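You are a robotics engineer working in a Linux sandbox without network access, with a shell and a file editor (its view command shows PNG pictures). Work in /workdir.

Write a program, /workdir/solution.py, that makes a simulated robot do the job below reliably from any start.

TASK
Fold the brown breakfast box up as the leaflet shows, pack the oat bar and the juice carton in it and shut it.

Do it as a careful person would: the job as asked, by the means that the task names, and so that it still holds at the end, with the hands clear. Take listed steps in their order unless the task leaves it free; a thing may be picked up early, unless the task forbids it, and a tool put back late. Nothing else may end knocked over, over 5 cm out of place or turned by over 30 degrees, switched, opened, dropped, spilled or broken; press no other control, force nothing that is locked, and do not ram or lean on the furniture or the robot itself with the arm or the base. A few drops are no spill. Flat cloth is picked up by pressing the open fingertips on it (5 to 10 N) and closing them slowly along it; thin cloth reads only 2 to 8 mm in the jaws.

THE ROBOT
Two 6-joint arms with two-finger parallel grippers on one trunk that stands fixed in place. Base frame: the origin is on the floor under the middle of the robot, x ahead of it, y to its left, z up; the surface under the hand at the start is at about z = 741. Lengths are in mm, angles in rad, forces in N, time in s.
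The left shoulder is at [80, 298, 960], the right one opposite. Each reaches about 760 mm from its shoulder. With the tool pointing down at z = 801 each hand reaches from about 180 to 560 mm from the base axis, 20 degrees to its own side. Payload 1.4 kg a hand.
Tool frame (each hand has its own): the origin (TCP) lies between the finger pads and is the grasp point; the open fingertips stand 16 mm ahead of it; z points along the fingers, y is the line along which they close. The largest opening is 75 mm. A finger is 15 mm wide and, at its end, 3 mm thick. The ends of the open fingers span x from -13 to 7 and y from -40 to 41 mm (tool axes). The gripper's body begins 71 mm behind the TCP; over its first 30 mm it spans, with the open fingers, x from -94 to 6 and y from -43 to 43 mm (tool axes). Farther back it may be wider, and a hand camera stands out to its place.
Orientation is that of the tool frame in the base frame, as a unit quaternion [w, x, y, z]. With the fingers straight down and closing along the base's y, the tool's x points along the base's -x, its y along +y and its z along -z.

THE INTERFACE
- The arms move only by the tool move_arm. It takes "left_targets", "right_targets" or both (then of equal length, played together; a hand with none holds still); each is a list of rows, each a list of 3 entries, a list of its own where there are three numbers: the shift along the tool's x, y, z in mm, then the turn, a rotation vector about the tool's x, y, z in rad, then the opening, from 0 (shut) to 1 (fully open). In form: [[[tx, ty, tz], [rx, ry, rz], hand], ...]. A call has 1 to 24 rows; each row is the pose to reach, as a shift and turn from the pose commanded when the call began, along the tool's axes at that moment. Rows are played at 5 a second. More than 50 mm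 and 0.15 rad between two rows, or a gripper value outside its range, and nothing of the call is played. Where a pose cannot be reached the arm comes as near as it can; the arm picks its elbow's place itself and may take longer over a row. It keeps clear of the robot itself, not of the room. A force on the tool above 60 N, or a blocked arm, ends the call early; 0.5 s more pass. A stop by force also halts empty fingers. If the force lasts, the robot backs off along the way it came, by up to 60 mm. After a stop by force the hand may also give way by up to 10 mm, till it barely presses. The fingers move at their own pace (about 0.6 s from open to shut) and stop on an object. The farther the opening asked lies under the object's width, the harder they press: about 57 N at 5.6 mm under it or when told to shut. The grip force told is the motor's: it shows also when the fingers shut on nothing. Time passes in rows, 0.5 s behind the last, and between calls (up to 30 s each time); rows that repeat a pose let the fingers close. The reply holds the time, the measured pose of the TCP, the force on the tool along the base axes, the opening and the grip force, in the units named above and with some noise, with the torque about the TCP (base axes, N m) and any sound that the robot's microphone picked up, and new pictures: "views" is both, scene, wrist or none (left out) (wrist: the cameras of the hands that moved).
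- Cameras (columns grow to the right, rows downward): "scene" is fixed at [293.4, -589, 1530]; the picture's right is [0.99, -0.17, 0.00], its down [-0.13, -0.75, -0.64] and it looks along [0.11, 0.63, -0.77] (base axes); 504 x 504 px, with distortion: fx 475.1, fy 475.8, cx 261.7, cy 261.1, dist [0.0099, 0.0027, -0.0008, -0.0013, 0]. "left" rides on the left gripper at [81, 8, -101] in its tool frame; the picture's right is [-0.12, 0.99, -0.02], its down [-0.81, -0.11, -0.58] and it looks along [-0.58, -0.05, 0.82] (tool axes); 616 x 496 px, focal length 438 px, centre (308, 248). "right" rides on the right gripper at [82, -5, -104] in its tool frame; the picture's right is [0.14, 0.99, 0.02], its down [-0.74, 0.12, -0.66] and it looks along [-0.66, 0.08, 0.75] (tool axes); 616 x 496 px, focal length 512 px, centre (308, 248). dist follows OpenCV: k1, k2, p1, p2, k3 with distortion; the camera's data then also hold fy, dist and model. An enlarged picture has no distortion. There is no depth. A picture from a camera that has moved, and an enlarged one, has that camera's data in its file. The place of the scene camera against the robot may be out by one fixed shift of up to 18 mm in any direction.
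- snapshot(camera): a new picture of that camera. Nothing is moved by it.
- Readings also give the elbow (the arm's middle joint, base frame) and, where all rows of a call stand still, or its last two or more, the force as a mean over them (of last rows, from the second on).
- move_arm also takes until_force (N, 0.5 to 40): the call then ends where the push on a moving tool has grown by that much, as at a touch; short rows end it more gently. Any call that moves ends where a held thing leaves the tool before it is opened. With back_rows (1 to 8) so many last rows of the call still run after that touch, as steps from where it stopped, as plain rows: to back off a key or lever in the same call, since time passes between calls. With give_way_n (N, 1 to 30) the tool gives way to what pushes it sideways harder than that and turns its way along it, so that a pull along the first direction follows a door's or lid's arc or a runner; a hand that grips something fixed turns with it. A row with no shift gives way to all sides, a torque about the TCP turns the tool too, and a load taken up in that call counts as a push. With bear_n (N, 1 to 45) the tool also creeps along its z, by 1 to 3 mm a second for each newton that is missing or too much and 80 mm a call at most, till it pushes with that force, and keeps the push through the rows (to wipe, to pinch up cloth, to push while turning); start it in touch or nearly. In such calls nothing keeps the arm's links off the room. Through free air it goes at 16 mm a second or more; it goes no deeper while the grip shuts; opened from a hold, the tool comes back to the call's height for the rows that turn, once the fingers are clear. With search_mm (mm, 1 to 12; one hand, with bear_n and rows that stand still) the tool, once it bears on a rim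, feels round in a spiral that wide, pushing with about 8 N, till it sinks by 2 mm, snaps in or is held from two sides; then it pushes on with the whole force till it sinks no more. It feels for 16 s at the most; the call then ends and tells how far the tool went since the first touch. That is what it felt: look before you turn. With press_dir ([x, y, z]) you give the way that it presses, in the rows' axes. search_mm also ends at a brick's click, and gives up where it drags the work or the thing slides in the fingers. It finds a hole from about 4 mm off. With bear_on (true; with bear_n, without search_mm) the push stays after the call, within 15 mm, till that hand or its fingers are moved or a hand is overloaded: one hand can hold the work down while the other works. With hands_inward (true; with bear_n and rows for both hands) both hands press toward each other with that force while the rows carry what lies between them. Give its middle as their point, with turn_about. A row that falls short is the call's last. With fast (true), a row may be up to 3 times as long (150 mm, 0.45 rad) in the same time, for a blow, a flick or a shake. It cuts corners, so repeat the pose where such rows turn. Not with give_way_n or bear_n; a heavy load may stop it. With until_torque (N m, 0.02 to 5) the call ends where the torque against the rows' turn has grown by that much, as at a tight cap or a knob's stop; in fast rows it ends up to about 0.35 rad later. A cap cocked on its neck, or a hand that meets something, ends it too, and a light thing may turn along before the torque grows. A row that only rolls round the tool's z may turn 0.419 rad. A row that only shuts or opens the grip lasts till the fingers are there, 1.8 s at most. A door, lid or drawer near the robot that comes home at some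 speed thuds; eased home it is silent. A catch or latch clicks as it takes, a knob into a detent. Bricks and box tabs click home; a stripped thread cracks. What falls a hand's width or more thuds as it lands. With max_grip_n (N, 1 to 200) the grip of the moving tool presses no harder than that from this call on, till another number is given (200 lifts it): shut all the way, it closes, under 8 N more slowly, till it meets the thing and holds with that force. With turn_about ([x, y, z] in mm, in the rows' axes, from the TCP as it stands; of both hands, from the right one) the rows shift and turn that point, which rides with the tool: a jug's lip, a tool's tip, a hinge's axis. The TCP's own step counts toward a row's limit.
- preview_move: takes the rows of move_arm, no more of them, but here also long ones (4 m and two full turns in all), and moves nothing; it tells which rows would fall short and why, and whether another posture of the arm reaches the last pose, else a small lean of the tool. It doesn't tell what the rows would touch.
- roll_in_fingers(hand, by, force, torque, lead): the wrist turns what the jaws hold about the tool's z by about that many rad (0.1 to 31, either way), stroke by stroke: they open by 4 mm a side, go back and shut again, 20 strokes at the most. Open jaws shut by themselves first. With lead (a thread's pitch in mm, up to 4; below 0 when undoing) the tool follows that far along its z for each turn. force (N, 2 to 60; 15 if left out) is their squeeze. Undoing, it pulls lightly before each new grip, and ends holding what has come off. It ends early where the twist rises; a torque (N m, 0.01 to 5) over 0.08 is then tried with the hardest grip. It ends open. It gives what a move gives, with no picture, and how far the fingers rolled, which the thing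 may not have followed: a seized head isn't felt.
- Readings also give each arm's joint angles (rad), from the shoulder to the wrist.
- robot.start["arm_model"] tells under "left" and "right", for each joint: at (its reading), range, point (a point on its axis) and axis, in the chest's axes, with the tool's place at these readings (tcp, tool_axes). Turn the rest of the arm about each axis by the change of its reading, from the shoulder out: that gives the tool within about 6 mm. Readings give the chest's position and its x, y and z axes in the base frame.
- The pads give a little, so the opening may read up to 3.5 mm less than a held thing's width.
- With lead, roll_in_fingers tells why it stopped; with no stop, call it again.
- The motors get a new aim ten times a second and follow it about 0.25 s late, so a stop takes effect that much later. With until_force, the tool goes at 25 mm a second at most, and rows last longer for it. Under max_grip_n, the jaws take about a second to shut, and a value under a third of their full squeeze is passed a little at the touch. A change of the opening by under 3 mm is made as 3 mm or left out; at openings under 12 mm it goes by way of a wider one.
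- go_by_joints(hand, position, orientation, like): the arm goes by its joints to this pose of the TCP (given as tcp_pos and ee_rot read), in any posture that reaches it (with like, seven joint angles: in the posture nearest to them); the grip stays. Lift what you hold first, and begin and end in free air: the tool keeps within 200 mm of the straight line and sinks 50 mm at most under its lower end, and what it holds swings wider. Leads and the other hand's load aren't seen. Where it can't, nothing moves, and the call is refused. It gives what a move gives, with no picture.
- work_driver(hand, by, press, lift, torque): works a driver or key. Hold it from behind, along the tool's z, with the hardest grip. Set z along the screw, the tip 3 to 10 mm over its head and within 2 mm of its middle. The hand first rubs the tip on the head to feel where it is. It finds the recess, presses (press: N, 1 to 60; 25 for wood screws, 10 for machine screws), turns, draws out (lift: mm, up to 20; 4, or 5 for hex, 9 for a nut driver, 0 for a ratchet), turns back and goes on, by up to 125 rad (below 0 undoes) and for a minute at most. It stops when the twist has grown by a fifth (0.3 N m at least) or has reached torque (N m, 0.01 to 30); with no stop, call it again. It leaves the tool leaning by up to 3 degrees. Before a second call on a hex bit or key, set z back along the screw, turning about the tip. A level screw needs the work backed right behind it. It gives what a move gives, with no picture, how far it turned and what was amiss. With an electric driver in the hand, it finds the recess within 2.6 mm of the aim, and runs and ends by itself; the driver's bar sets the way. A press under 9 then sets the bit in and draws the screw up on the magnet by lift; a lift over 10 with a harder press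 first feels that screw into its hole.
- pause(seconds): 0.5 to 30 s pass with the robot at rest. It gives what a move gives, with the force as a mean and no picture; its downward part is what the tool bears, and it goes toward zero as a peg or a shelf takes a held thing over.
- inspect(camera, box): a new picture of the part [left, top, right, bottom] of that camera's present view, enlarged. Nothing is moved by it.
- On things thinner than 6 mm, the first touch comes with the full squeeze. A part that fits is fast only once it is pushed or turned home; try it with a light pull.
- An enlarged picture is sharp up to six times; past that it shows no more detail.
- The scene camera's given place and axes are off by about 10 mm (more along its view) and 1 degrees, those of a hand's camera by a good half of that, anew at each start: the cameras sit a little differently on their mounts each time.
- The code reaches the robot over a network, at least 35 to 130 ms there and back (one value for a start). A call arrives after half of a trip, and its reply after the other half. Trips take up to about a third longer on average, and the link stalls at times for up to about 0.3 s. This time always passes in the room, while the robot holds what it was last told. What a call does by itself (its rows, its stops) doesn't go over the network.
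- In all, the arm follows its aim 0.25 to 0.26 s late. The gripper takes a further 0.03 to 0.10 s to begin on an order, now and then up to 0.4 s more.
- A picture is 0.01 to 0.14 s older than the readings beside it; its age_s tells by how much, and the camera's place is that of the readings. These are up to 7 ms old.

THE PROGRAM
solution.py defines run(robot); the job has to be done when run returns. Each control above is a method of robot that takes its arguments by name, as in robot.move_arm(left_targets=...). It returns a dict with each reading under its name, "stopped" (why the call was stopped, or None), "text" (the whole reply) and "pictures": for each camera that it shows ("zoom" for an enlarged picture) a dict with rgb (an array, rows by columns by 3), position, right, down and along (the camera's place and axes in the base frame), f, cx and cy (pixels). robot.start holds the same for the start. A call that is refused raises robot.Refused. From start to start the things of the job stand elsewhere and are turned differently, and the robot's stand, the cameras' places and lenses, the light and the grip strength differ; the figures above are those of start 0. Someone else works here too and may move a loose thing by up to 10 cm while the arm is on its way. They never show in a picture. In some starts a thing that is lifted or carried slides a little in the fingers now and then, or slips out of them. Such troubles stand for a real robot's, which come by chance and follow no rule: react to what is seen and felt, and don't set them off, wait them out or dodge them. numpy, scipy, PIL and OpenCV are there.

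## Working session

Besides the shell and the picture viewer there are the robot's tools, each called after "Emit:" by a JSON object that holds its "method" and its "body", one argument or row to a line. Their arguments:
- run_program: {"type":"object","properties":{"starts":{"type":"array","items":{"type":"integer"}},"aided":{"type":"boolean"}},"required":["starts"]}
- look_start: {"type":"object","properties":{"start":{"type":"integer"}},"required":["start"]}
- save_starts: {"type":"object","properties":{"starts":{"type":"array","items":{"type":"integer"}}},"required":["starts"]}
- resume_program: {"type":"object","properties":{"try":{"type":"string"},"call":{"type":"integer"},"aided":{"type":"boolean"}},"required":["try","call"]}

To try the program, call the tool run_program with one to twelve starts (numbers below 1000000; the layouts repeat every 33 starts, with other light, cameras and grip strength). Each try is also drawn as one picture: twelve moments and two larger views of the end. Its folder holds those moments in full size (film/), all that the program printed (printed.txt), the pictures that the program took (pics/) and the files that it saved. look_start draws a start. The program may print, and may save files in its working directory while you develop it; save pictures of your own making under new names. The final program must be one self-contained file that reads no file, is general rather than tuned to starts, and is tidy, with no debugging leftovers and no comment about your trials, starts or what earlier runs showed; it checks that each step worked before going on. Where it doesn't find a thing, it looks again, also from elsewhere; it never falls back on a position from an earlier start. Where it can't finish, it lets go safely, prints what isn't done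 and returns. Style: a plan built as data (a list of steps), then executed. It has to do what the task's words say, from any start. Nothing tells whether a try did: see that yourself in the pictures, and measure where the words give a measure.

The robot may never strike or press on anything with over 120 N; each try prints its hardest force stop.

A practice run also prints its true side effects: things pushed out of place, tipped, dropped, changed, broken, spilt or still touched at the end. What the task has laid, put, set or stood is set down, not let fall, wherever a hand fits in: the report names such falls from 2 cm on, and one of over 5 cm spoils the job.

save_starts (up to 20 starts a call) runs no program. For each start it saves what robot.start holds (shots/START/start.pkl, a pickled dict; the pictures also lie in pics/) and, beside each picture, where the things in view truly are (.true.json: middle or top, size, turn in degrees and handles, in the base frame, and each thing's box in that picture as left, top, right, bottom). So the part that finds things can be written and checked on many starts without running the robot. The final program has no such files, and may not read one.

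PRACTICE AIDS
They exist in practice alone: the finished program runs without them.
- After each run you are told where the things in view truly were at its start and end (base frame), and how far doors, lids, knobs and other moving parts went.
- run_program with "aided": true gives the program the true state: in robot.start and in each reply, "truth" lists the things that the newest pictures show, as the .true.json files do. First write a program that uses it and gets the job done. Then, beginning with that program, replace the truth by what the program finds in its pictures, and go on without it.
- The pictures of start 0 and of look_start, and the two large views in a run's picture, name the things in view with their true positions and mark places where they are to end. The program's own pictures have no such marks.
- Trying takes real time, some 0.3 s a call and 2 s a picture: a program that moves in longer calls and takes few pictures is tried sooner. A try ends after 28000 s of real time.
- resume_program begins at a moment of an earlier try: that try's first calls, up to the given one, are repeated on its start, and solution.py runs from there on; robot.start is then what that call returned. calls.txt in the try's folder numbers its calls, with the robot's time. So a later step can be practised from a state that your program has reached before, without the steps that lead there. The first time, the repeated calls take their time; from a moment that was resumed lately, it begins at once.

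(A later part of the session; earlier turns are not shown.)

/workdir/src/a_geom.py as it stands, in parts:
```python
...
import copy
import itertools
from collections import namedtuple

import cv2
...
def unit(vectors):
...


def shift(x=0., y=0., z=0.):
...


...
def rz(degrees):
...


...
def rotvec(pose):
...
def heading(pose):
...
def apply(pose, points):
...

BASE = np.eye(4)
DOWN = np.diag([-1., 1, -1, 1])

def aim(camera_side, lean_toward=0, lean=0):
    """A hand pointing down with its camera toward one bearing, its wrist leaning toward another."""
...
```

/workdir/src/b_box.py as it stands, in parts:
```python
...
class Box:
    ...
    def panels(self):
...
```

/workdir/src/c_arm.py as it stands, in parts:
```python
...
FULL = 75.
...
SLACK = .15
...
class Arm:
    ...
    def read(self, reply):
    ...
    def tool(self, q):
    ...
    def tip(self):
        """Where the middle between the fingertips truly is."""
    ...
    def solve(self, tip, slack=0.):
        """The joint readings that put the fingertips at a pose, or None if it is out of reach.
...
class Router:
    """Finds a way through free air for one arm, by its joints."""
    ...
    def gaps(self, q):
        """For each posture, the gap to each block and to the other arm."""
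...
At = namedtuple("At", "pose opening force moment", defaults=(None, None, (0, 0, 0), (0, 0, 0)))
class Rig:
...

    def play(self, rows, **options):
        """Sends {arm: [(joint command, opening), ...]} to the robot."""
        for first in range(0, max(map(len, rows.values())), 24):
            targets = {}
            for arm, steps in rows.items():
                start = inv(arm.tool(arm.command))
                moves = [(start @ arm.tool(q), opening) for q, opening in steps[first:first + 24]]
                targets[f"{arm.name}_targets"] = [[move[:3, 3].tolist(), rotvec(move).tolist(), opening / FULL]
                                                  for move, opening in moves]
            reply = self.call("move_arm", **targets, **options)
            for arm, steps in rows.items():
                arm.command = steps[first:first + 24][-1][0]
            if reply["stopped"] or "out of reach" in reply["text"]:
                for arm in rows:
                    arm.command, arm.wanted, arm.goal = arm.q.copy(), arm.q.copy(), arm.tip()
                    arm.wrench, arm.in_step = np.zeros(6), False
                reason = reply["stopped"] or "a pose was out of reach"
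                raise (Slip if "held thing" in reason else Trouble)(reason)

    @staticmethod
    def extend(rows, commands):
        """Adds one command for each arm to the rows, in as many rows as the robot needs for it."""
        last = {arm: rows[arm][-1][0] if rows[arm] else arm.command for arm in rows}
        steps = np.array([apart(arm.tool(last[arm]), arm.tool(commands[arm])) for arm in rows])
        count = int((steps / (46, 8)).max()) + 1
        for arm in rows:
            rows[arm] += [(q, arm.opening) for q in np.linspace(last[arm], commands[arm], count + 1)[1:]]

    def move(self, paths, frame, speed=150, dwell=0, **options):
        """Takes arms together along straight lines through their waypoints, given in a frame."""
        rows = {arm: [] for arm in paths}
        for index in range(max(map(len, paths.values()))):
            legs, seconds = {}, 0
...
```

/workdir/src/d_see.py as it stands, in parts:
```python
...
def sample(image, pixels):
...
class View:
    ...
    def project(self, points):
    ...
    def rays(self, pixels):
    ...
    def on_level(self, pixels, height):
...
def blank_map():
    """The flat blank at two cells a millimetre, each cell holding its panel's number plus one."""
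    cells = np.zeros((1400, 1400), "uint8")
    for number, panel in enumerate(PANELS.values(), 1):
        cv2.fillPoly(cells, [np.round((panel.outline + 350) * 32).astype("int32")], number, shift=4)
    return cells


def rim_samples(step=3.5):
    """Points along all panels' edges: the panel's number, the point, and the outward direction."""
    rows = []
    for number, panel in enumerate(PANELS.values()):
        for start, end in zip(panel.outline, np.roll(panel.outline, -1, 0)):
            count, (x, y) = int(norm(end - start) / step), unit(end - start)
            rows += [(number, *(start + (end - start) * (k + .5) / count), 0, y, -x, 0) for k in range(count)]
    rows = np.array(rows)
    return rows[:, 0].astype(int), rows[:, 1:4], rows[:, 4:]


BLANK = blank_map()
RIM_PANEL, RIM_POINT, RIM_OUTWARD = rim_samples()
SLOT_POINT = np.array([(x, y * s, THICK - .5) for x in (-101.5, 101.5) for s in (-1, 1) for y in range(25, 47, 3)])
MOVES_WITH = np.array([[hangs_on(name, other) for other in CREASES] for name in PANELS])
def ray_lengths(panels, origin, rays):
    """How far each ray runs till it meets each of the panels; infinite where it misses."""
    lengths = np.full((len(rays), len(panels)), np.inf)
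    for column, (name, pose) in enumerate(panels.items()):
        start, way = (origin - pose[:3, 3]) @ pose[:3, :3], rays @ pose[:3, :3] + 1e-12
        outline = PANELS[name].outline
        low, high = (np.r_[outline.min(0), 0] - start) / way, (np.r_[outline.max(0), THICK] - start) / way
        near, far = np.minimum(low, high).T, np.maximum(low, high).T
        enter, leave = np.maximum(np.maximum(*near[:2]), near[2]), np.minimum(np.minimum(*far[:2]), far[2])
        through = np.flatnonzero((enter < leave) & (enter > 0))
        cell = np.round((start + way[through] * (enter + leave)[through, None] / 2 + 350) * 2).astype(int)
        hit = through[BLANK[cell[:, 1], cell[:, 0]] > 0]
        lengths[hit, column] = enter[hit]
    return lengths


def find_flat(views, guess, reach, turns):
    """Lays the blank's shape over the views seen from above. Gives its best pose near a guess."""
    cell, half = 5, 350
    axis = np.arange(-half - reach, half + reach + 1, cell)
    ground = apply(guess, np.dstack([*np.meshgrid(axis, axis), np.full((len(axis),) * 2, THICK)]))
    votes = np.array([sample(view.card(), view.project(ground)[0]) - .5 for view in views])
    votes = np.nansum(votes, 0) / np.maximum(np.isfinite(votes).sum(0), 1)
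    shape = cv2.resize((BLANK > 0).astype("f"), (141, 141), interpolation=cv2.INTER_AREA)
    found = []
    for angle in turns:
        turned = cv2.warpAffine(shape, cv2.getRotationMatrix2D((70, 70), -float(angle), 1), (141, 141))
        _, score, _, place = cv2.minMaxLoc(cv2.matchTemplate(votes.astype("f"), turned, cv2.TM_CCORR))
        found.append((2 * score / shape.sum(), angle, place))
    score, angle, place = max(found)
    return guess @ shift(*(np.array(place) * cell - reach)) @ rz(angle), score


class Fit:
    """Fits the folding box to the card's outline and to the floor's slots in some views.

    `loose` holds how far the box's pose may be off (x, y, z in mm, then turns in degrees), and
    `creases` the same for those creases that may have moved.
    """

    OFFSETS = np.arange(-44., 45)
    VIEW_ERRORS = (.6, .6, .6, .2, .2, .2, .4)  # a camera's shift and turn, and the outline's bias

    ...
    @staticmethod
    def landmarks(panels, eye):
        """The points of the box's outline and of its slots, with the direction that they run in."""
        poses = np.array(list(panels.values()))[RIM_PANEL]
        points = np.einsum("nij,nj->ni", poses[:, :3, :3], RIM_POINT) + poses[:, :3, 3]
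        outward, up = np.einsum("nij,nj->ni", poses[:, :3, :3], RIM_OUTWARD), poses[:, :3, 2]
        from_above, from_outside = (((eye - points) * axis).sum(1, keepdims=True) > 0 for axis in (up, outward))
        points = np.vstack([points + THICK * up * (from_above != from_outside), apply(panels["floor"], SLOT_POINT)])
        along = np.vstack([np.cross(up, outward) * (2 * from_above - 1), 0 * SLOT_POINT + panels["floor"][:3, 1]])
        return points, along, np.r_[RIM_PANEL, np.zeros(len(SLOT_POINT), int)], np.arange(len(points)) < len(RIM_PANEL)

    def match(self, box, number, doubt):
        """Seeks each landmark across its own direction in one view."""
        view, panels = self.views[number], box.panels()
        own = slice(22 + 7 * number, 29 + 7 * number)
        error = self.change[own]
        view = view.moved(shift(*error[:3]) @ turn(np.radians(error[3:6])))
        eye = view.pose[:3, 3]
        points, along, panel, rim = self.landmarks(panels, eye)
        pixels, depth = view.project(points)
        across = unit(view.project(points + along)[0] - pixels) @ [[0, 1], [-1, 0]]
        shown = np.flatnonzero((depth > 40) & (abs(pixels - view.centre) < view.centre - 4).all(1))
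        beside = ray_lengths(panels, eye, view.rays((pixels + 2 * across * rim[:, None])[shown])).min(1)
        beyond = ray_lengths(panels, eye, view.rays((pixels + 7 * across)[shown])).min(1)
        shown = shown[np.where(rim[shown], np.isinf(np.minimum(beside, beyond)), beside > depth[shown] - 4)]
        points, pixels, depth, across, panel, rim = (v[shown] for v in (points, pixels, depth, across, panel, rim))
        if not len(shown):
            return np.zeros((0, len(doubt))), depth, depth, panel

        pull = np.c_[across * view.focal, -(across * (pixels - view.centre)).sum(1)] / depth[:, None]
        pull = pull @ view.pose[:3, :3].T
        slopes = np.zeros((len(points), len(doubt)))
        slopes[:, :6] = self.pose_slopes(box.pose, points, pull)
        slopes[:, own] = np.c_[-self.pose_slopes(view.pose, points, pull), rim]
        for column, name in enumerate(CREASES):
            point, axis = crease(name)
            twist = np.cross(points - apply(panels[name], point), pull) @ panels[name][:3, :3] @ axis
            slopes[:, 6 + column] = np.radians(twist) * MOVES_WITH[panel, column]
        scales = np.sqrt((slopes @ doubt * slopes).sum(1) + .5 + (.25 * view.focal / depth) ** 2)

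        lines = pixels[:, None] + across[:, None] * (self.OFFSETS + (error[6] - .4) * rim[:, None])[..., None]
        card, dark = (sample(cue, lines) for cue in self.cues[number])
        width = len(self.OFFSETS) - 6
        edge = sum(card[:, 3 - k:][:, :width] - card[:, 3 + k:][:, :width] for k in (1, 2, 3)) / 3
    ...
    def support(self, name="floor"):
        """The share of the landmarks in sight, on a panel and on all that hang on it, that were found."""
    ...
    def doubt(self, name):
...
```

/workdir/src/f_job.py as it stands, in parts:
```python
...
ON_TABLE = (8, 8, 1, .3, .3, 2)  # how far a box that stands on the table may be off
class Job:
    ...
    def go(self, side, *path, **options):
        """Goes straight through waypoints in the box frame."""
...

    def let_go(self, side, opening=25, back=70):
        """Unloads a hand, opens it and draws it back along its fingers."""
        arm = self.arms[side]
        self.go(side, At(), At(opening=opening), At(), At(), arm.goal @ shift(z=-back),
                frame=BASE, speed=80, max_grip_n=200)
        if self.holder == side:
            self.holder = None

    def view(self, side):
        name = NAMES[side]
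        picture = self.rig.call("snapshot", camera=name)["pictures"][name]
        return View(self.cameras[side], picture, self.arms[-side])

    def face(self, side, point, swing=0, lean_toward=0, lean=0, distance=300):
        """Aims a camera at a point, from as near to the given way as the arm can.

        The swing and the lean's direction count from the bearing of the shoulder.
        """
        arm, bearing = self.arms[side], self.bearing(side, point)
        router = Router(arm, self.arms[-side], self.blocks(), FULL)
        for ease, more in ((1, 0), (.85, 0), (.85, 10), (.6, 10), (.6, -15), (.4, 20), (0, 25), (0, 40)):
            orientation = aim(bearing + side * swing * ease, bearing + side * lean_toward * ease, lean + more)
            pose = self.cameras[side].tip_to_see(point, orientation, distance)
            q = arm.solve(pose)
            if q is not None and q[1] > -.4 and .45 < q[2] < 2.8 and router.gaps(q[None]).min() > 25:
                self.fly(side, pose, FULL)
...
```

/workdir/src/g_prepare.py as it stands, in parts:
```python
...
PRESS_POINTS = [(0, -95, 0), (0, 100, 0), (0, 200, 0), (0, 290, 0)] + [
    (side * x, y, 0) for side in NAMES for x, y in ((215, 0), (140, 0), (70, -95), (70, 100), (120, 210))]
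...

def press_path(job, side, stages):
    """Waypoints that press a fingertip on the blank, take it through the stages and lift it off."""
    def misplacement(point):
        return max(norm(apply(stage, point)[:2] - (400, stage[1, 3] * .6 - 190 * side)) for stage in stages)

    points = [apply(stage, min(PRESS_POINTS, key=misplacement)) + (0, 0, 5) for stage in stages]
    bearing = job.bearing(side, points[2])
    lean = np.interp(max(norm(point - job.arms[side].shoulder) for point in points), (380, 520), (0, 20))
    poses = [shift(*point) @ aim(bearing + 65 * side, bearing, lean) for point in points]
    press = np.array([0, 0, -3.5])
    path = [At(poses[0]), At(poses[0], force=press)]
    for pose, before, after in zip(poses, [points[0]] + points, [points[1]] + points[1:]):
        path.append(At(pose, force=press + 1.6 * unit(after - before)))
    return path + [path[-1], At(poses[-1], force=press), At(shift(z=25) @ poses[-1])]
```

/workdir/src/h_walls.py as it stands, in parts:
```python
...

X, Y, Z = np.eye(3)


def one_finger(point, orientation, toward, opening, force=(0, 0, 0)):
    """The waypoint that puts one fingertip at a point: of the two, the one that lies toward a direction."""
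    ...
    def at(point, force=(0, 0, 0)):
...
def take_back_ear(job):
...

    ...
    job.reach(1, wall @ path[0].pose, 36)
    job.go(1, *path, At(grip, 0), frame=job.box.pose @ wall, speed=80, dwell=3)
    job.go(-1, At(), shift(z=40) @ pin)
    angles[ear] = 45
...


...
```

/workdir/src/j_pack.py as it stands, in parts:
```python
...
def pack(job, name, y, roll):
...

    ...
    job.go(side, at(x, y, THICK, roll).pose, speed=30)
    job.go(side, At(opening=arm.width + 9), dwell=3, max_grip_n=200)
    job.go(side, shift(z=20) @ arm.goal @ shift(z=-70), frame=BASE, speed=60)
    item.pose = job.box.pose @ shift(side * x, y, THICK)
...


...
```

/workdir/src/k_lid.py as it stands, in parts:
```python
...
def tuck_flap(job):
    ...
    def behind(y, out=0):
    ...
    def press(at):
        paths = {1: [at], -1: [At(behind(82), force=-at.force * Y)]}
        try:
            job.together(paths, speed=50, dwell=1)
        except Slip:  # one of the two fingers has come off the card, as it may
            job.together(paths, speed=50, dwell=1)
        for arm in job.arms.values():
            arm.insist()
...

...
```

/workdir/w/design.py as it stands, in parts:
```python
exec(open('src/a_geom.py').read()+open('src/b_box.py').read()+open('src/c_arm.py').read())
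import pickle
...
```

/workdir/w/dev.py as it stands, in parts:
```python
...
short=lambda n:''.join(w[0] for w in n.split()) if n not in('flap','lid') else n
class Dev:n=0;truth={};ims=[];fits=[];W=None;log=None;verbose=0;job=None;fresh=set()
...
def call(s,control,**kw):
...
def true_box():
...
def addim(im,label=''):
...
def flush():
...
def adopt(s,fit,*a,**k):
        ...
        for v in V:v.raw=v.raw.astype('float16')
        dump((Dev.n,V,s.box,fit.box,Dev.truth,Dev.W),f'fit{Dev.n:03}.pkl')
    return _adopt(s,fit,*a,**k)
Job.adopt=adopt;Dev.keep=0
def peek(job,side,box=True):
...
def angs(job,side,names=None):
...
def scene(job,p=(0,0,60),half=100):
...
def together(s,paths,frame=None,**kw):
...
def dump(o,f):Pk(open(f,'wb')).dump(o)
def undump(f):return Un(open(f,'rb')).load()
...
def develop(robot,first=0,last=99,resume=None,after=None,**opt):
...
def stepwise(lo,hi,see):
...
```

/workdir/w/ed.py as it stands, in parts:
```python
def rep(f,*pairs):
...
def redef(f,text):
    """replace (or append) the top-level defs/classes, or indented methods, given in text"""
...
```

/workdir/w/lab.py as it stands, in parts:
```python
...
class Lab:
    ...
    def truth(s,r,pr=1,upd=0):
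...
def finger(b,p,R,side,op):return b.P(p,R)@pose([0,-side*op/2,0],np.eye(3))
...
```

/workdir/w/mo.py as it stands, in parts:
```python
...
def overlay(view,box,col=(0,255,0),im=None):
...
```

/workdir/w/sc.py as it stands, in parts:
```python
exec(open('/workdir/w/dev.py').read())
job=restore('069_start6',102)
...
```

View /workdir/w/m.png

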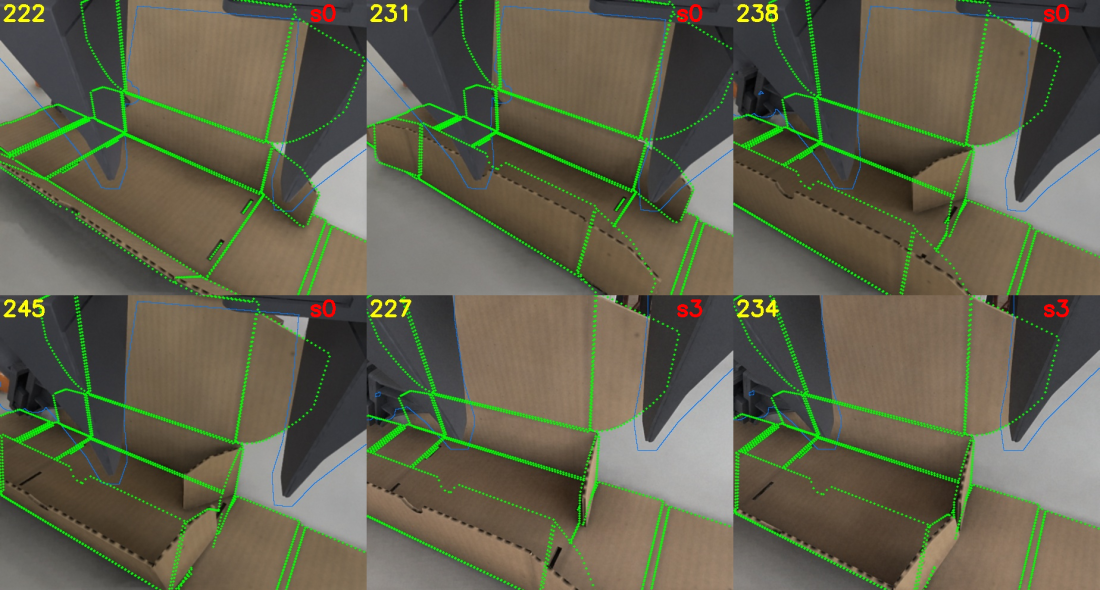

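```bash
cd /workdir && cat > /tmp/e.py <<'EOF'
exec(open('/workdir/w/ed.py').read())
rep('d_see.py','''SLOT_POINT = np''','''FLUTED = (abs(RIM_OUTWARD[:, 1]) > .8) & ~on_blank(RIM_POINT + 1.2 * RIM_OUTWARD)  # cut edges with dark flutes
SLOT_POINT = np''',
'''def rim_samples(''','''def on_blank(points):
    cells = np.round((points + 350) * 2).astype(int)
    return BLANK[cells[:, 1], cells[:, 0]]


def rim_samples(''',
'''    """The flat blank at two cells a millimetre, each cell holding its panel's number plus one."""
    cells = np.zeros((1400, 1400), "uint8")
    for number, panel in enumerate(PANELS.values(), 1):
        cv2.fillPoly(cells, [np.round((panel.outline + 350) * 32).astype("int32")], number, shift=4)
    return cells
''','''    """The shape of the flat blank, at two cells a millimetre."""
    cells = np.zeros((1400, 1400), "uint8")
    for panel in PANELS.values():
        cv2.fillPoly(cells, [np.round((panel.outline + 350) * 32).astype("int32")], 1, shift=4)
    return cells > 0
''',
'''        cell = np.round((start + way[through] * (enter + leave)[through, None] / 2 + 350) * 2).astype(int)
        hit = through[BLANK[cell[:, 1], cell[:, 0]] > 0]
''','''        hit = through[on_blank(start + way[through] * (enter + leave)[through, None] / 2)]
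''','(BLANK > 0).astype("f")','BLANK.astype("f")',
'''    """Fits the folding box to the card's outline and to the floor's slots in some views.''',
'''    """Fits the folding box to the card's outline, its fluted edges and the floor's slots in some views.''',
'''        across = unit(view.project(points + along)[0] - pixels) @ [[0, 1], [-1, 0]]
''','''        along = view.project(points + along)[0] - pixels
        across = unit(along) @ [[0, 1], [-1, 0]]
''',
'''        points, pixels, depth, across, panel, rim = (v[shown] for v in (points, pixels, depth, across, panel, rim))
''','''        points, pixels, depth, along, across, panel, rim = (
            values[shown] for values in (points, pixels, depth, along, across, panel, rim))
''',
'''        card, dark = (sample(cue, lines) for cue in self.cues[number])
''','''        card, dark = self.cues[number]
        card, dark = sample(card, lines), np.max([sample(dark, lines + k * along[:, None]) for k in (-2.4, 0, 2.4)], 0)
''')
redef('d_see.py','''
    def landmarks(panels, eye):
        """Points on the box's edges and slots: their places, directions and panels, and which are for the outline."""
        poses = np.array(list(panels.values()))[RIM_PANEL]
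        points = np.einsum("nij,nj->ni", poses[:, :3, :3], RIM_POINT) + poses[:, :3, 3]
        outward, up = np.einsum("nij,nj->ni", poses[:, :3, :3], RIM_OUTWARD), poses[:, :3, 2]
        above, outside = ((unit(eye - points) * axis).sum(1, keepdims=True) for axis in (up, outward))
        along, fluted = np.cross(up, outward) * np.sign(above), FLUTED & (outside[:, 0] > .4)
        panel = np.r_[RIM_PANEL, RIM_PANEL[fluted], np.zeros(len(SLOT_POINT), int)]
        return (np.vstack([points + THICK * up * (above * outside < 0), (points + THICK / 2 * up)[fluted],
                           apply(panels["floor"], SLOT_POINT)]),
                np.vstack([along, along[fluted], 0 * SLOT_POINT + panels["floor"][:3, 1]]),
                panel, np.arange(len(panel)) < len(RIM_PANEL))
''')
rep('/workdir/w/dev.py',"dump((Dev.n,V,s.box,fit.box,Dev.truth,Dev.W),","dump((Dev.n,V,s.box,fit.box,Dev.truth,Dev.W,Dev.args),",
"Job.adopt=adopt;","""_refit=Job.refit
def refit(s,views,creases=None,loose=ON_TABLE):Dev.args=(creases,loose);return _refit(s,views,creases,loose)
Job.refit=refit;Dev.args=None
Job.adopt=adopt;""")
EOF
python /tmp/e.py
cat > w/ft.py <<'EOF'
# offline refit of saved views
exec(open('/workdir/w/dev.py').read())
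def load(f):
    n,V,prior,got,Dev.truth,Dev.W,*a=undump(f);Dev.n=n
    for v in V:v.raw=v.raw.astype('f')
    return V,prior,got,(a[0] if a else None)
def err(box,names):
    B=true_box();o=''
    if B is not None:D=inv(Dev.W@B)@box.pose;o=f"{D[:3,3]} {heading(D):.1f}"
    return o+''.join(f" {short(n)}={box.angles[n]:.0f}({Dev.truth.get(n,{}).get('now',np.nan):.0f})" for n in names)
class J:
    def __init__(s,box):s.box=box
    def adopt(s,fit):return fit
EOF
cat > /tmp/t.py <<'EOF'
exec(open('/workdir/w/ft.py').read())
ims=[]
for s,ns in((0,(222,231,238,245)),(1,(242,250,257,270,283,291,298)),(3,(219,227,234))):
  for n in ns:
    V,prior,got,_=load(f'/workdir/runs/085_start{s}/fit{n}.pkl')
    if n!=222:prior.angles['front wall']=85
    for e in('right','left'):
        if prior.angles[e+' front ear']<0:prior.angles[e+' front ear']=-15
    C={'front wall':10,'back wall':4,'right front ear':12,'left front ear':12,'right back ear':10,'left back ear':10}
    t=time.time();fit=Fit(prior,V,ON_TABLE,C);print(s,n,f'{time.time()-t:.1f}s {fit.support():.2f}/{fit.agrees.sum()}',err(fit.box,C),[round(fit.doubt(c),1) for c in C]);addim(overlay(V[0],fit.box))
Dev.ims=Dev.ims[1:13];flush()
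EOF
cd /tmp && python /tmp/t.py | sed 's/np.float64//g'
```

```text
0 222 0.1s 0.96/181 [ 0.9 -0.1 -0.2] 0.2 fw=51(51) bw=93(94) rfe=3(6) lfe=0(1) rbe=23(nan) lbe=-0(-0) [(1.6), (2.6), (6.3), (12.0), (3.0), (10.0)]
0 231 0.1s 0.89/263 [ 0.2 -1.2 -0.2] 0.2 fw=89(88) bw=94(96) rfe=-3(-3) lfe=-10(-10) rbe=21(nan) lbe=-0(-1) [(0.6), (3.4), (1.7), (1.1), (3.5), (10.0)]
0 238 0.1s 0.92/272 [-0.4 -0.3 -0.9] 0.7 fw=88(88) bw=90(92) rfe=-4(-3) lfe=-15(-10) rbe=83(nan) lbe=-0(-1) [(0.5), (1.3), (4.1), (12.0), (9.5), (10.0)]
0 245 0.1s 0.92/274 [-0.1 -0.2  0.3] 0.1 fw=71(70) bw=91(92) rfe=84(80) lfe=-15(-10) rbe=83(nan) lbe=-0(-0) [(0.4), (1.2), (4.8), (12.0), (9.6), (10.0)]
1 242 0.1s 0.80/313 [ 0.8 -2.2  0.5] -0.1 fw=91(91) bw=95(95) rfe=-15(-16) lfe=-20(-20) rbe=21(nan) lbe=-0(-1) [(2.2), (1.1), (1.8), (1.4), (1.7), (10.0)]
1 250 0.1s 0.80/254 [ 1.6 -1.3 -1. ] 0.2 fw=92(90) bw=90(90) rfe=-18(-16) lfe=-16(-20) rbe=83(83) lbe=-0(-0) [(0.9), (4.0), (2.1), (9.1), (9.7), (10.0)]
1 257 0.1s 0.92/282 [ 0.9 -1.4  1.1] -0.4 fw=76(75) bw=90(89) rfe=79(75) lfe=-15(-17) rbe=84(83) lbe=-0(0) [(0.5), (3.9), (5.3), (9.5), (8.9), (10.0)]
1 270 0.1s 0.81/277 [-0.4 -1.   1.1] -0.5 fw=90(88) bw=90(90) rfe=90(90) lfe=-17(-16) rbe=90(nan) lbe=-0(-0) [(4.1), (1.5), (11.3), (3.3), (10.0), (10.0)]
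1 283 0.1s 0.84/265 [-0.9 -1.  -0.2] -0.1 fw=89(88) bw=90(90) rfe=89(90) lfe=-15(-16) rbe=90(90) lbe=-1(nan) [(0.5), (1.3), (11.7), (3.5), (10.0), (5.4)]
1 291 0.1s 0.87/315 [-0.2  0.2 -0.2] -0.2 fw=89(88) bw=90(90) rfe=89(90) lfe=-15(-16) rbe=90(90) lbe=82(80) [(0.4), (1.2), (11.8), (2.4), (10.0), (2.9)]
1 298 0.1s 0.88/310 [-0.1  0.2  0. ] 0.1 fw=89(88) bw=90(90) rfe=89(90) lfe=89(88) rbe=90(90) lbe=82(80) [(0.5), (1.2), (11.9), (5.5), (10.0), (3.0)]
3 219 0.1s 0.94/274 [-0.2  0.2  0.8] 0.3 fw=91(90) bw=94(95) rfe=-14(-14) lfe=-19(-19) rbe=23(nan) lbe=-0(-1) [(0.5), (1.9), (1.3), (2.0), (2.6), (10.0)]
3 227 0.1s 0.93/253 [-1.5  0.9 -1.2] 0.8 fw=91(90) bw=89(92) rfe=-15(-14) lfe=-15(-19) rbe=85(nan) lbe=-1(-0) [(0.5), (1.2), (6.3), (12.0), (4.6), (6.3)]
3 234 0.1s 0.95/233 [ 0.  -0.2  1.2] 0.3 fw=74(73) bw=91(92) rfe=79(76) lfe=-15(-14) rbe=83(nan) lbe=-1(-1) [(0.5), (1.2), (4.6), (12.0), (4.0), (8.4)]
```

View /workdir/w/m.png

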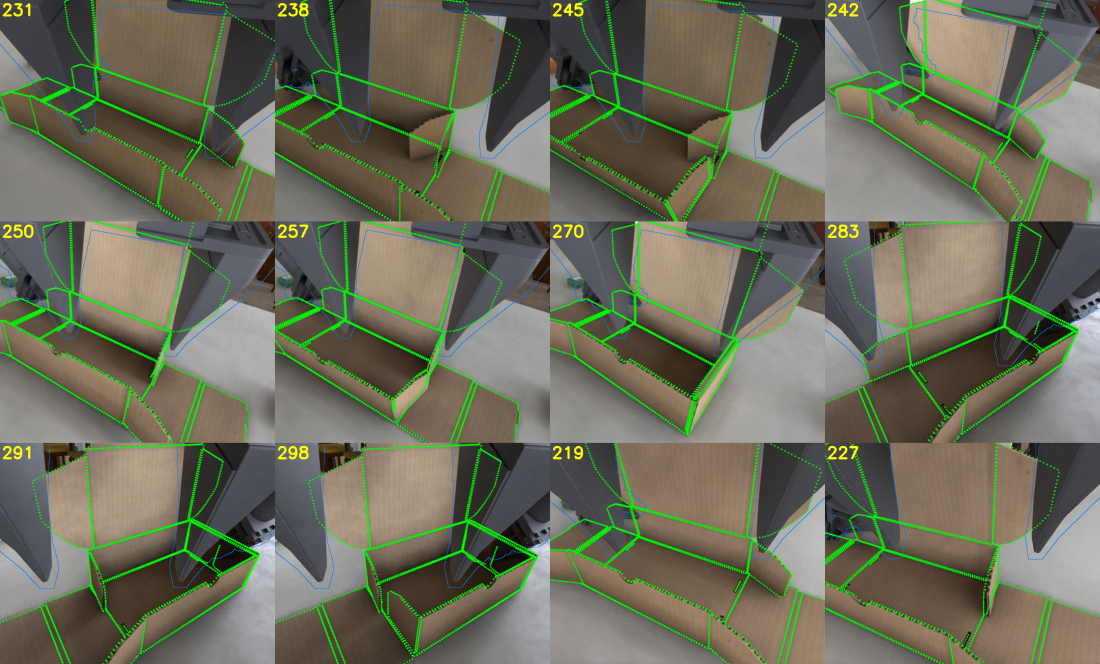

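```bash
cd /workdir && cat > /tmp/e.py <<'EOF'
exec(open('/workdir/w/ed.py').read())
rep('a_geom.py','import itertools\n','import itertools\nimport re\n')
redef('c_arm.py','''
    def play(self, rows, **options):
        """Sends {arm: [(joint command, opening), ...]} to the robot.

        The robot also stops where card merely slides off a finger. The rows then go on from there.
        """
        stops = 0
        while any(rows.values()):
            targets = {}
            for arm, steps in rows.items():
                start = inv(arm.tool(arm.command))
                moves = [(start @ arm.tool(q), opening) for q, opening in steps[:24]]
                targets[f"{arm.name}_targets"] = [[move[:3, 3].tolist(), rotvec(move).tolist(), opening / FULL]
                                                  for move, opening in moves]
            reply = self.call("move_arm", **targets, **options)
            reason = reply["stopped"] or "out of reach" in reply["text"] and "a pose was out of reach"
            for arm, steps in rows.items():
                arm.command, arm.in_step = (arm.q, False) if reason else (steps[:24][-1][0], arm.in_step)
            if not reason:
                rows = {arm: steps[24:] for arm, steps in rows.items()}
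                continue
            slid, stops = re.search(r"row (\\d+).*held thing", reason), stops + 1
            rows = {arm: steps[int(slid[1]) - 1 if slid else 0:] for arm, steps in rows.items()}
            lost = any(arm.name in reason and steps[0][1] == 0 and not 1.3 < arm.width < 11 for arm, steps in rows.items())
            if not slid or lost or stops > 4:
                for arm in rows:
                    arm.wanted, arm.goal, arm.wrench, arm.trim = arm.q, arm.tip(), np.zeros(6), np.zeros(6)
                raise (Slip if slid else Trouble)(reason)
            lead_in = {arm: [] for arm in rows}
            self.extend(lead_in, {arm: steps[0][0] for arm, steps in rows.items()})
            rows = {arm: [(q, steps[0][1]) for q, _ in lead_in[arm]] + steps for arm, steps in rows.items()}
''')
rep('k_lid.py','''        paths = {1: [at], -1: [At(behind(82), force=-at.force * Y)]}
        try:
            job.together(paths, speed=50, dwell=1)
        except Slip:  # one of the two fingers has come off the card, as it may
            job.together(paths, speed=50, dwell=1)
''','''        job.together({1: [at], -1: [At(force=-at.force * Y)]}, speed=50, dwell=1)
''')
redef('f_job.py','''
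    def let_go(self, side, opening=25, back=70):
        """Unloads a hand, opens it and draws it back along its fingers."""
        self.go(side, At(), At(opening=opening), dwell=2)
        if self.holder == side:
            self.holder = None
        self.go(side, self.arms[side].goal @ shift(z=-back), frame=BASE, speed=80, max_grip_n=200)

    def refit(self, views, creases=None, loose=ON_TABLE):
        """Fits the box as it is believed to be, and tries other angles for the creases that are in doubt."""
        def merit(fit):
            surprise = sum(abs(fit.box.angles[name] - self.box.angles[name]) / spread for name, spread in creases.items())
            return fit.agrees.sum() - .4 * (~fit.agrees).sum() - 1.2 * surprise

        creases = creases or {}
        fit = Fit(self.box, views, loose, creases)
        if fit.support() < .6:
            fit = max(fit, Fit(search(self.box, views), views, loose, creases), key=merit)
        for name, spread in creases.items():
            if spread > 5 and (fit.support(name) < .8 or fit.doubt(name) > 3):
                starts = [Box(fit.box.pose, {**fit.box.angles, name: self.box.angles[name] + step * spread})
                          for step in (-4.5, -3, -1.5, 1.5, 3, 4.5)]
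                fit = max(fit, *(Fit(start, views, loose, creases) for start in starts), key=merit)
        return self.adopt(fit)
''')
redef('d_see.py','''
def search(box, views):
    """Slides and turns the box on the table, coarse to fine, till it best covers the card in the views."""
    pixels = np.mgrid[4:616:10, 4:496:10].reshape(2, -1).T
    probes = []
    for view in views:
        vote = view.card()[pixels[:, 1], pixels[:, 0]] - .5
        on_table = (abs(view.on_level(pixels, box.pose[2, 3])[:, :2] - (440, 0)) < (220, 460)).all(1)
        vote = np.where(on_table | (vote < 0), vote, vote / 3)
        probes.append((view.pose[:3, 3], view.rays(pixels[np.isfinite(vote)]), vote[np.isfinite(vote)]))

    def moved(change):
        return Box(box.pose @ shift(*25 * change[:2]) @ rz(6 * change[2]), box.angles)

    def cover(change):
        panels = moved(change).panels()
        score = sum(vote[np.isfinite(ray_lengths(panels, eye, rays)).any(1)].sum() for eye, rays, vote in probes)
        return score - .2 * change @ change

    best = np.zeros(3)
    for (scale, count), axis in itertools.product(((1, 3), (1, 2), (.5, 2), (.5, 1), (.25, 1)), np.eye(3)):
        best = max((best + step * scale * axis for step in range(-count, count + 1)), key=cover)
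    return moved(best)
''')
rep('j_pack.py','''dwell=3, max_grip_n=200)
    job.go(side, shift(z=20) @ arm.goal @ shift(z=-70), frame=BASE, speed=60)''','''dwell=3)
    job.go(side, shift(z=20) @ arm.goal @ shift(z=-70), frame=BASE, speed=60, max_grip_n=200)''')
redef('g_prepare.py','''
def press_path(job, side, stages):
    """Waypoints that press a fingertip on the blank, take it through the stages and lift it off."""
    def track(point):
        points = [apply(stage, point) + (0, 0, 5) for stage in stages]
        bearing = job.bearing(side, points[2])
        lean = np.interp(max(norm(place - arm.shoulder) for place in points), (380, 520), (0, 20))
        return [shift(*place) @ aim(bearing + 65 * side, bearing, lean) for place in points]

    def cost(poses):
        postures = [arm.solve(pose, SLACK) for pose in poses]
        cramped = any(q is None for q in postures) or router.gaps(np.array(postures))[:, 0].min() < 8
        return cramped, max(norm(pose[:2, 3] - (400, stage[1, 3] * .6 - 190 * side)) for pose, stage in zip(poses, stages))

    arm = job.arms[side]
    router = Router(arm, job.arms[-side], [], 0)
    poses = min(map(track, PRESS_POINTS), key=cost)
    points, press = [pose[:3, 3] for pose in poses], -3.5 * Z
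    path = [At(poses[0]), At(poses[0], force=press)]
    for pose, before, after in zip(poses, [points[0]] + points, [points[1]] + points[1:]):
        path.append(At(pose, force=press + 1.6 * unit(after - before)))
    return path + [path[-1], At(poses[-1], force=press), At(shift(z=25) @ poses[-1])]
''')
rep('h_walls.py','X, Y, Z = np.eye(3)\n\n\n','')
rep('a_geom.py','BASE = np.eye(4)\n','X, Y, Z = np.eye(3)\nBASE = np.eye(4)\n')
EOF
python /tmp/e.py
cat > /tmp/t.py <<'EOF'
exec(open('/workdir/w/ft.py').read())
for s,ns in((0,(231,238,245)),(1,(242,250,257,291,298)),(3,(219,227,234))):
  for n in ns:
    V,prior,got,_=load(f'/workdir/runs/085_start{s}/fit{n}.pkl')
    prior.angles['front wall']=85
    for e in('right','left'):
        if prior.angles[e+' front ear']<0:prior.angles[e+' front ear']=-15
    e='left' if n>280 else 'right'
    C={'front wall':8,'back wall':4,e+' front ear':10,e+' back ear':10}
    t=time.time();fit=_refit(J(prior),V,C);print(s,n,f'{time.time()-t:.1f}s {fit.support():.2f}/{fit.agrees.sum()}',err(fit.box,C),np.array([fit.doubt(c) for c in C]))
job,*_=undump('/workdir/runs/085_start2/state_last.pkl');a=job.arms[1];print(a.tip()[:3,3],Router(a,job.arms[-1],[],0).gaps(a.q[None]))
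EOF
cd /tmp && python /tmp/t.py; cd /workdir; cat > solution.py <<'EOF'
exec(open('/workdir/w/dev.py').read())
def see(job):
    angs(job,1,('bw','fw','row','rwt','riw','rbe','rfe'));scene(job,(100,0,50),70)
def run(robot):develop(robot,first=11,last=12,resume=('085_start0',245),before=stepwise(2,2,see))
EOF
```

```text
0 231 1.6s 0.85/244 [ 0.2 -1.3 -0.1] 0.2 fw=89(88) bw=94(96) rfe=-3(-3) rbe=20(nan) [0.6 3.  1.3 3.4]
0 238 1.4s 0.95/293 [ 0.  -0.6 -0.4] 0.5 fw=88(88) bw=90(92) rfe=-3(-3) rbe=129(nan) [0.5 1.2 2.6 2.9]
0 245 1.5s 0.95/297 [ 0.3 -0.4  0.7] 0.1 fw=71(70) bw=91(92) rfe=84(80) rbe=130(nan) [0.4 1.1 4.5 2.9]
1 242 2.6s 0.77/305 [ 0.9 -2.   0.6] -0.0 fw=84(91) bw=95(95) rfe=-15(-16) rbe=21(nan) [2.9 1.1 3.2 1.7]
1 250 1.6s 0.82/260 [ 1.3 -1.5 -0.1] 0.0 fw=92(90) bw=90(90) rfe=-17(-16) rbe=98(83) [0.7 4.  1.6 9.4]
1 257 1.7s 0.92/283 [ 0.9 -1.4  1.1] -0.4 fw=76(75) bw=90(89) rfe=80(75) rbe=84(83) [0.5 3.9 4.9 8.9]
1 291 0.1s 0.87/315 [-0.2  0.2 -0.2] -0.2 fw=89(88) bw=90(90) lfe=-15(-16) lbe=82(80) [0.4 1.2 2.2 2.9]
1 298 1.7s 0.88/310 [-0.1  0.3  0. ] 0.1 fw=89(88) bw=90(90) lfe=88(88) lbe=82(80) [0.5 1.2 5.2 3. ]
3 219 0.1s 0.92/270 [-0.2  0.2  0.7] 0.3 fw=91(90) bw=94(95) rfe=-14(-14) rbe=23(nan) [0.5 1.9 1.3 2.7]
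3 227 1.5s 0.93/254 [-1.5  0.9 -1.2] 0.7 fw=91(90) bw=89(92) rfe=-15(-14) rbe=85(nan) [0.5 1.2 5.4 4.6]
3 234 1.5s 0.94/233 [ 0.  -0.2  1.2] 0.3 fw=74(73) bw=91(92) rfe=79(76) rbe=83(nan) [0.5 1.2 4.3 4. ]
[ 259.3 -162.8  756.4] [[ 19.5 152. ]]
```

Emit:
{"method": "resume_program", "body": {
  "try": "085_start0",
  "call": 245,
  "aided": true
}}

```text
start 0: the program ran to its end; ended at 652 s after 25 calls; force stops 0; side effects: togo juice broken; togo back is still touched; togo left back ear is still touched; togo right inner is still touched; togo lid is still touched; picture: runs/086_start0/film.png
truly, at the start (base frame, mm): brown breakfast box middle [417.0, 68.0, 742.0], turned -146.0 degrees; oat bar middle [366.0, -306.0, 750.0], turned 132.0 degrees; brown breakfast box inside top [420.0, 65.0, 744.0], turned -146.0 degrees; juice carton middle [366.0, 344.0, 756.0], turned 84.0 degrees; brown breakfast box right back ear middle [361.0, -90.0, 742.0], turned to 0.0 degrees (shut 90.0, open 0.0); brown breakfast box right outer wall middle [299.0, -11.0, 742.0], turned to 0.0 degrees (shut 90.0, open 0.0); brown breakfast box right wall top middle [267.0, -32.0, 742.0], turned to 0.0 degrees (shut 90.0, open 0.0); brown breakfast box right inner wall middle [236.0, -53.0, 742.0], turned to 0.0 degrees (shut 90.0, open 0.0); brown breakfast box front wall middle [361.0, 152.0, 742.0], turned to 0.0 degrees (shut 90.0, open 0.0); brown breakfast box left front ear middle [474.0, 226.0, 742.0], turned to -0.0 degrees (shut 90.0, open 0.0); brown breakfast box right lid wing middle [427.0, -168.0, 742.0], turned to 0.0 degrees (shut 90.0, open 0.0); brown breakfast box back wall middle [474.0, -16.0, 742.0], turned to -0.0 degrees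 (shut 90.0, open 0.0); brown breakfast box right front ear middle [250.0, 76.0, 742.0], turned to -0.0 degrees (shut 90.0, open 0.0); brown breakfast box left outer wall middle [536.0, 148.0, 742.0], turned to 0.0 degrees (shut 90.0, open 0.0); brown breakfast box lid middle [529.0, -99.0, 742.0], turned to 0.0 degrees (shut 90.0, open 0.0); brown breakfast box left wall top middle [568.0, 169.0, 742.0], turned to 0.0 degrees (shut 90.0, open 0.0)
truly, at the end (base frame, mm): brown breakfast box middle [484.0, -7.0, 742.0], turned -84.0 degrees; oat bar middle [582.0, -361.0, 750.0], turned 178.0 degrees; brown breakfast box inside top [488.0, -7.0, 744.0], turned -84.0 degrees; juice carton middle [589.0, 327.0, 756.0], turned 93.0 degrees; brown breakfast box right inner wall middle [495.0, -108.0, 811.0], turned to 23.6 degrees (shut 90.0, open 0.0); brown breakfast box left back ear middle [535.0, 134.0, 775.0], turned to -1.7 degrees (shut 90.0, open 0.0); brown breakfast box right back ear middle [530.0, -109.0, 774.0], turned to 88.9 degrees (shut 90.0, open 0.0); brown breakfast box right wall top middle [499.0, -145.0, 805.0], turned to 87.0 degrees (shut 90.0, open 0.0); brown breakfast box right lid wing middle [559.0, -123.0, 877.0], turned to 1.1 degrees (shut 90.0, open 0.0); brown breakfast box right outer wall middle [497.0, -132.0, 773.0], turned to 61.6 degrees (shut 90.0, open 0.0); brown breakfast box left lid wing middle [533.0, 121.0, 877.0], turned to 1.4 degrees (shut 90.0, open 0.0); brown breakfast box left outer wall middle [469.0, 135.0, 742.0], turned to 0.4 degrees (shut 90.0, open 0.0); brown breakfast box right front ear middle [444.0, -100.0, 780.0], turned to 125.4 degrees (shut 90.0, open 0.0); brown breakfast box back wall middle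 [549.0, -1.0, 777.0], turned to 92.0 degrees (shut 90.0, open 0.0); brown breakfast box lid middle [547.0, -1.0, 876.0], turned to -1.0 degrees (shut 90.0, open 0.0); brown breakfast box left wall top middle [465.0, 172.0, 743.0], turned to 1.2 degrees (shut 90.0, open 0.0)
truly, parts that move: brown breakfast box right back ear turns from 90 (shut) to 0 (open) degrees: 0 at the start, 0 to 130.7 on the way, 88.9 at the end; brown breakfast box right outer wall turns from 90 (shut) to 0 (open) degrees: 0 at the start, -2 to 75.8 on the way, 61.6 at the end; brown breakfast box right wall top turns from 90 (shut) to 0 (open) degrees: 0 at the start, -7.5 to 87 on the way, 87 at the end; brown breakfast box right inner wall turns from 90 (shut) to 0 (open) degrees: 0 at the start, -8.3 to 23.6 on the way, 23.6 at the end; brown breakfast box front wall turns from 90 (shut) to 0 (open) degrees: 0 at the start, -1.6 to 147.9 on the way, 72.2 at the end; brown breakfast box left front ear turns from 90 (shut) to 0 (open) degrees: -0 at the start, -24.5 to 1.3 on the way, -7.2 at the end; brown breakfast box right lid wing turns from 90 (shut) to 0 (open) degrees: 0 at the start, 0 to 1.4 on the way, 1.1 at the end; brown breakfast box back wall turns from 90 (shut) to 0 (open) degrees: -0 at the start, -0 to 97.9 on the way, 92 at the end
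TROUBLE 270 the inner wall does not roll in ['roll_side_wall:64']
```

```bash
cd /workdir && w/lg
```

```text
086_start0
== 245: 11 roll the right side wall over its ears
247 l [-96 63 58] e[-2.5 1.4 5.6] f[0.5 -0.3 -0.9] w2.4 | r [268 0 10] e[-1.1 -8. -7. ] f[0. 1.2 1. ] w0.0
248 r [232 0 10] e[-1.1 -2.3 -0.4] f[0.2 0.3 0.2] w0.0
249 l [-88 63 56] e[-2.3 0.4 -0.6] f[0.2 -0.6 -6.7] w2.4 | r [225 0 30] e[2.3 -1. -3.9] f[-0.3 -0. 1. ] w0.0
250 r [204 15 60] e[0.4 -6.5 -4.9] f[-1.5 2.4 1. ] w0.0
 bw=91.7 rbe=87.6 rfe=79.5 riw=10.7 row=24.3 rwt=11.6
 !! 253 ['3.60 times; it has an f, cx and cy of its own'] 
 s 253 ERR [0.2 4.7 -0.7] -0.1 t1 rbe=83(88) row=1(25) rwt=0(11) riw=0(10)
254 r [182 15 88] e[-1. -0.7 -1.6] f[-0.5 -0. 0.8] w0.0
 bw=92.0 rbe=88.4 rfe=79.5 riw=6.0 row=47.0 rwt=7.0
 !! 257 ['3.60 times; it has an f, cx and cy of its own'] 
 s 257 ERR [0.2 4.7 -0.7] -0.1 t1 rbe=83(88) row=1(47) rwt=0(7) riw=0(6)
258 r [155 15 106] e[-0.1 -1.9 -3.2] f[-0.8 -0.2 0.5] w0.0
 bw=92.0 rbe=88.9 rfe=80.0 riw=3.3 row=64.7 rwt=4.4
 !! 261 ['3.60 times; it has an f, cx and cy of its own'] 
 s 261 ERR [0.2 4.9 -0.7] -0.1 t1 rbe=83(89) row=1(65) rwt=0(4)
262 r [126 15 116] e[18.5 4.3 -10.6] f[-6.1 1.8 -0.3] w0.0
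 bw=92.0 rbe=89.1 rfe=83.0 riw=-4.9 row=72.1 rwt=-3.1
 !! 265 ['3.60 times; it has an f, cx and cy of its own'] 
 s 265 ERR [5. 0.6 0.3] -0.7 t1 rbe=83(89) row=1(72) riw=0(-5)
266 r [100 15 117] e[31.1 8.1 -12.3] f[-10.8 4.2 -3.5] w0.0
 bw=92.0 rbe=89.2 rfe=84.4 riw=-8.3 row=75.8 rwt=-7.5
 !! 269 ['3.60 times; it has an f, cx and cy of its own'] 
 s 269 ERR [14.6 -3.5 -0.7] -0.4 t1 rbe=83(89) row=1(76) rwt=0(-8) riw=0(-8)
270 r [97 15 26] e[-7.7 43.7 48.7] f[-0.8 -1.3 -8.6] w51.4
TROUBLE 270 the inner wall does not roll in ['roll_side_wall:64']
```

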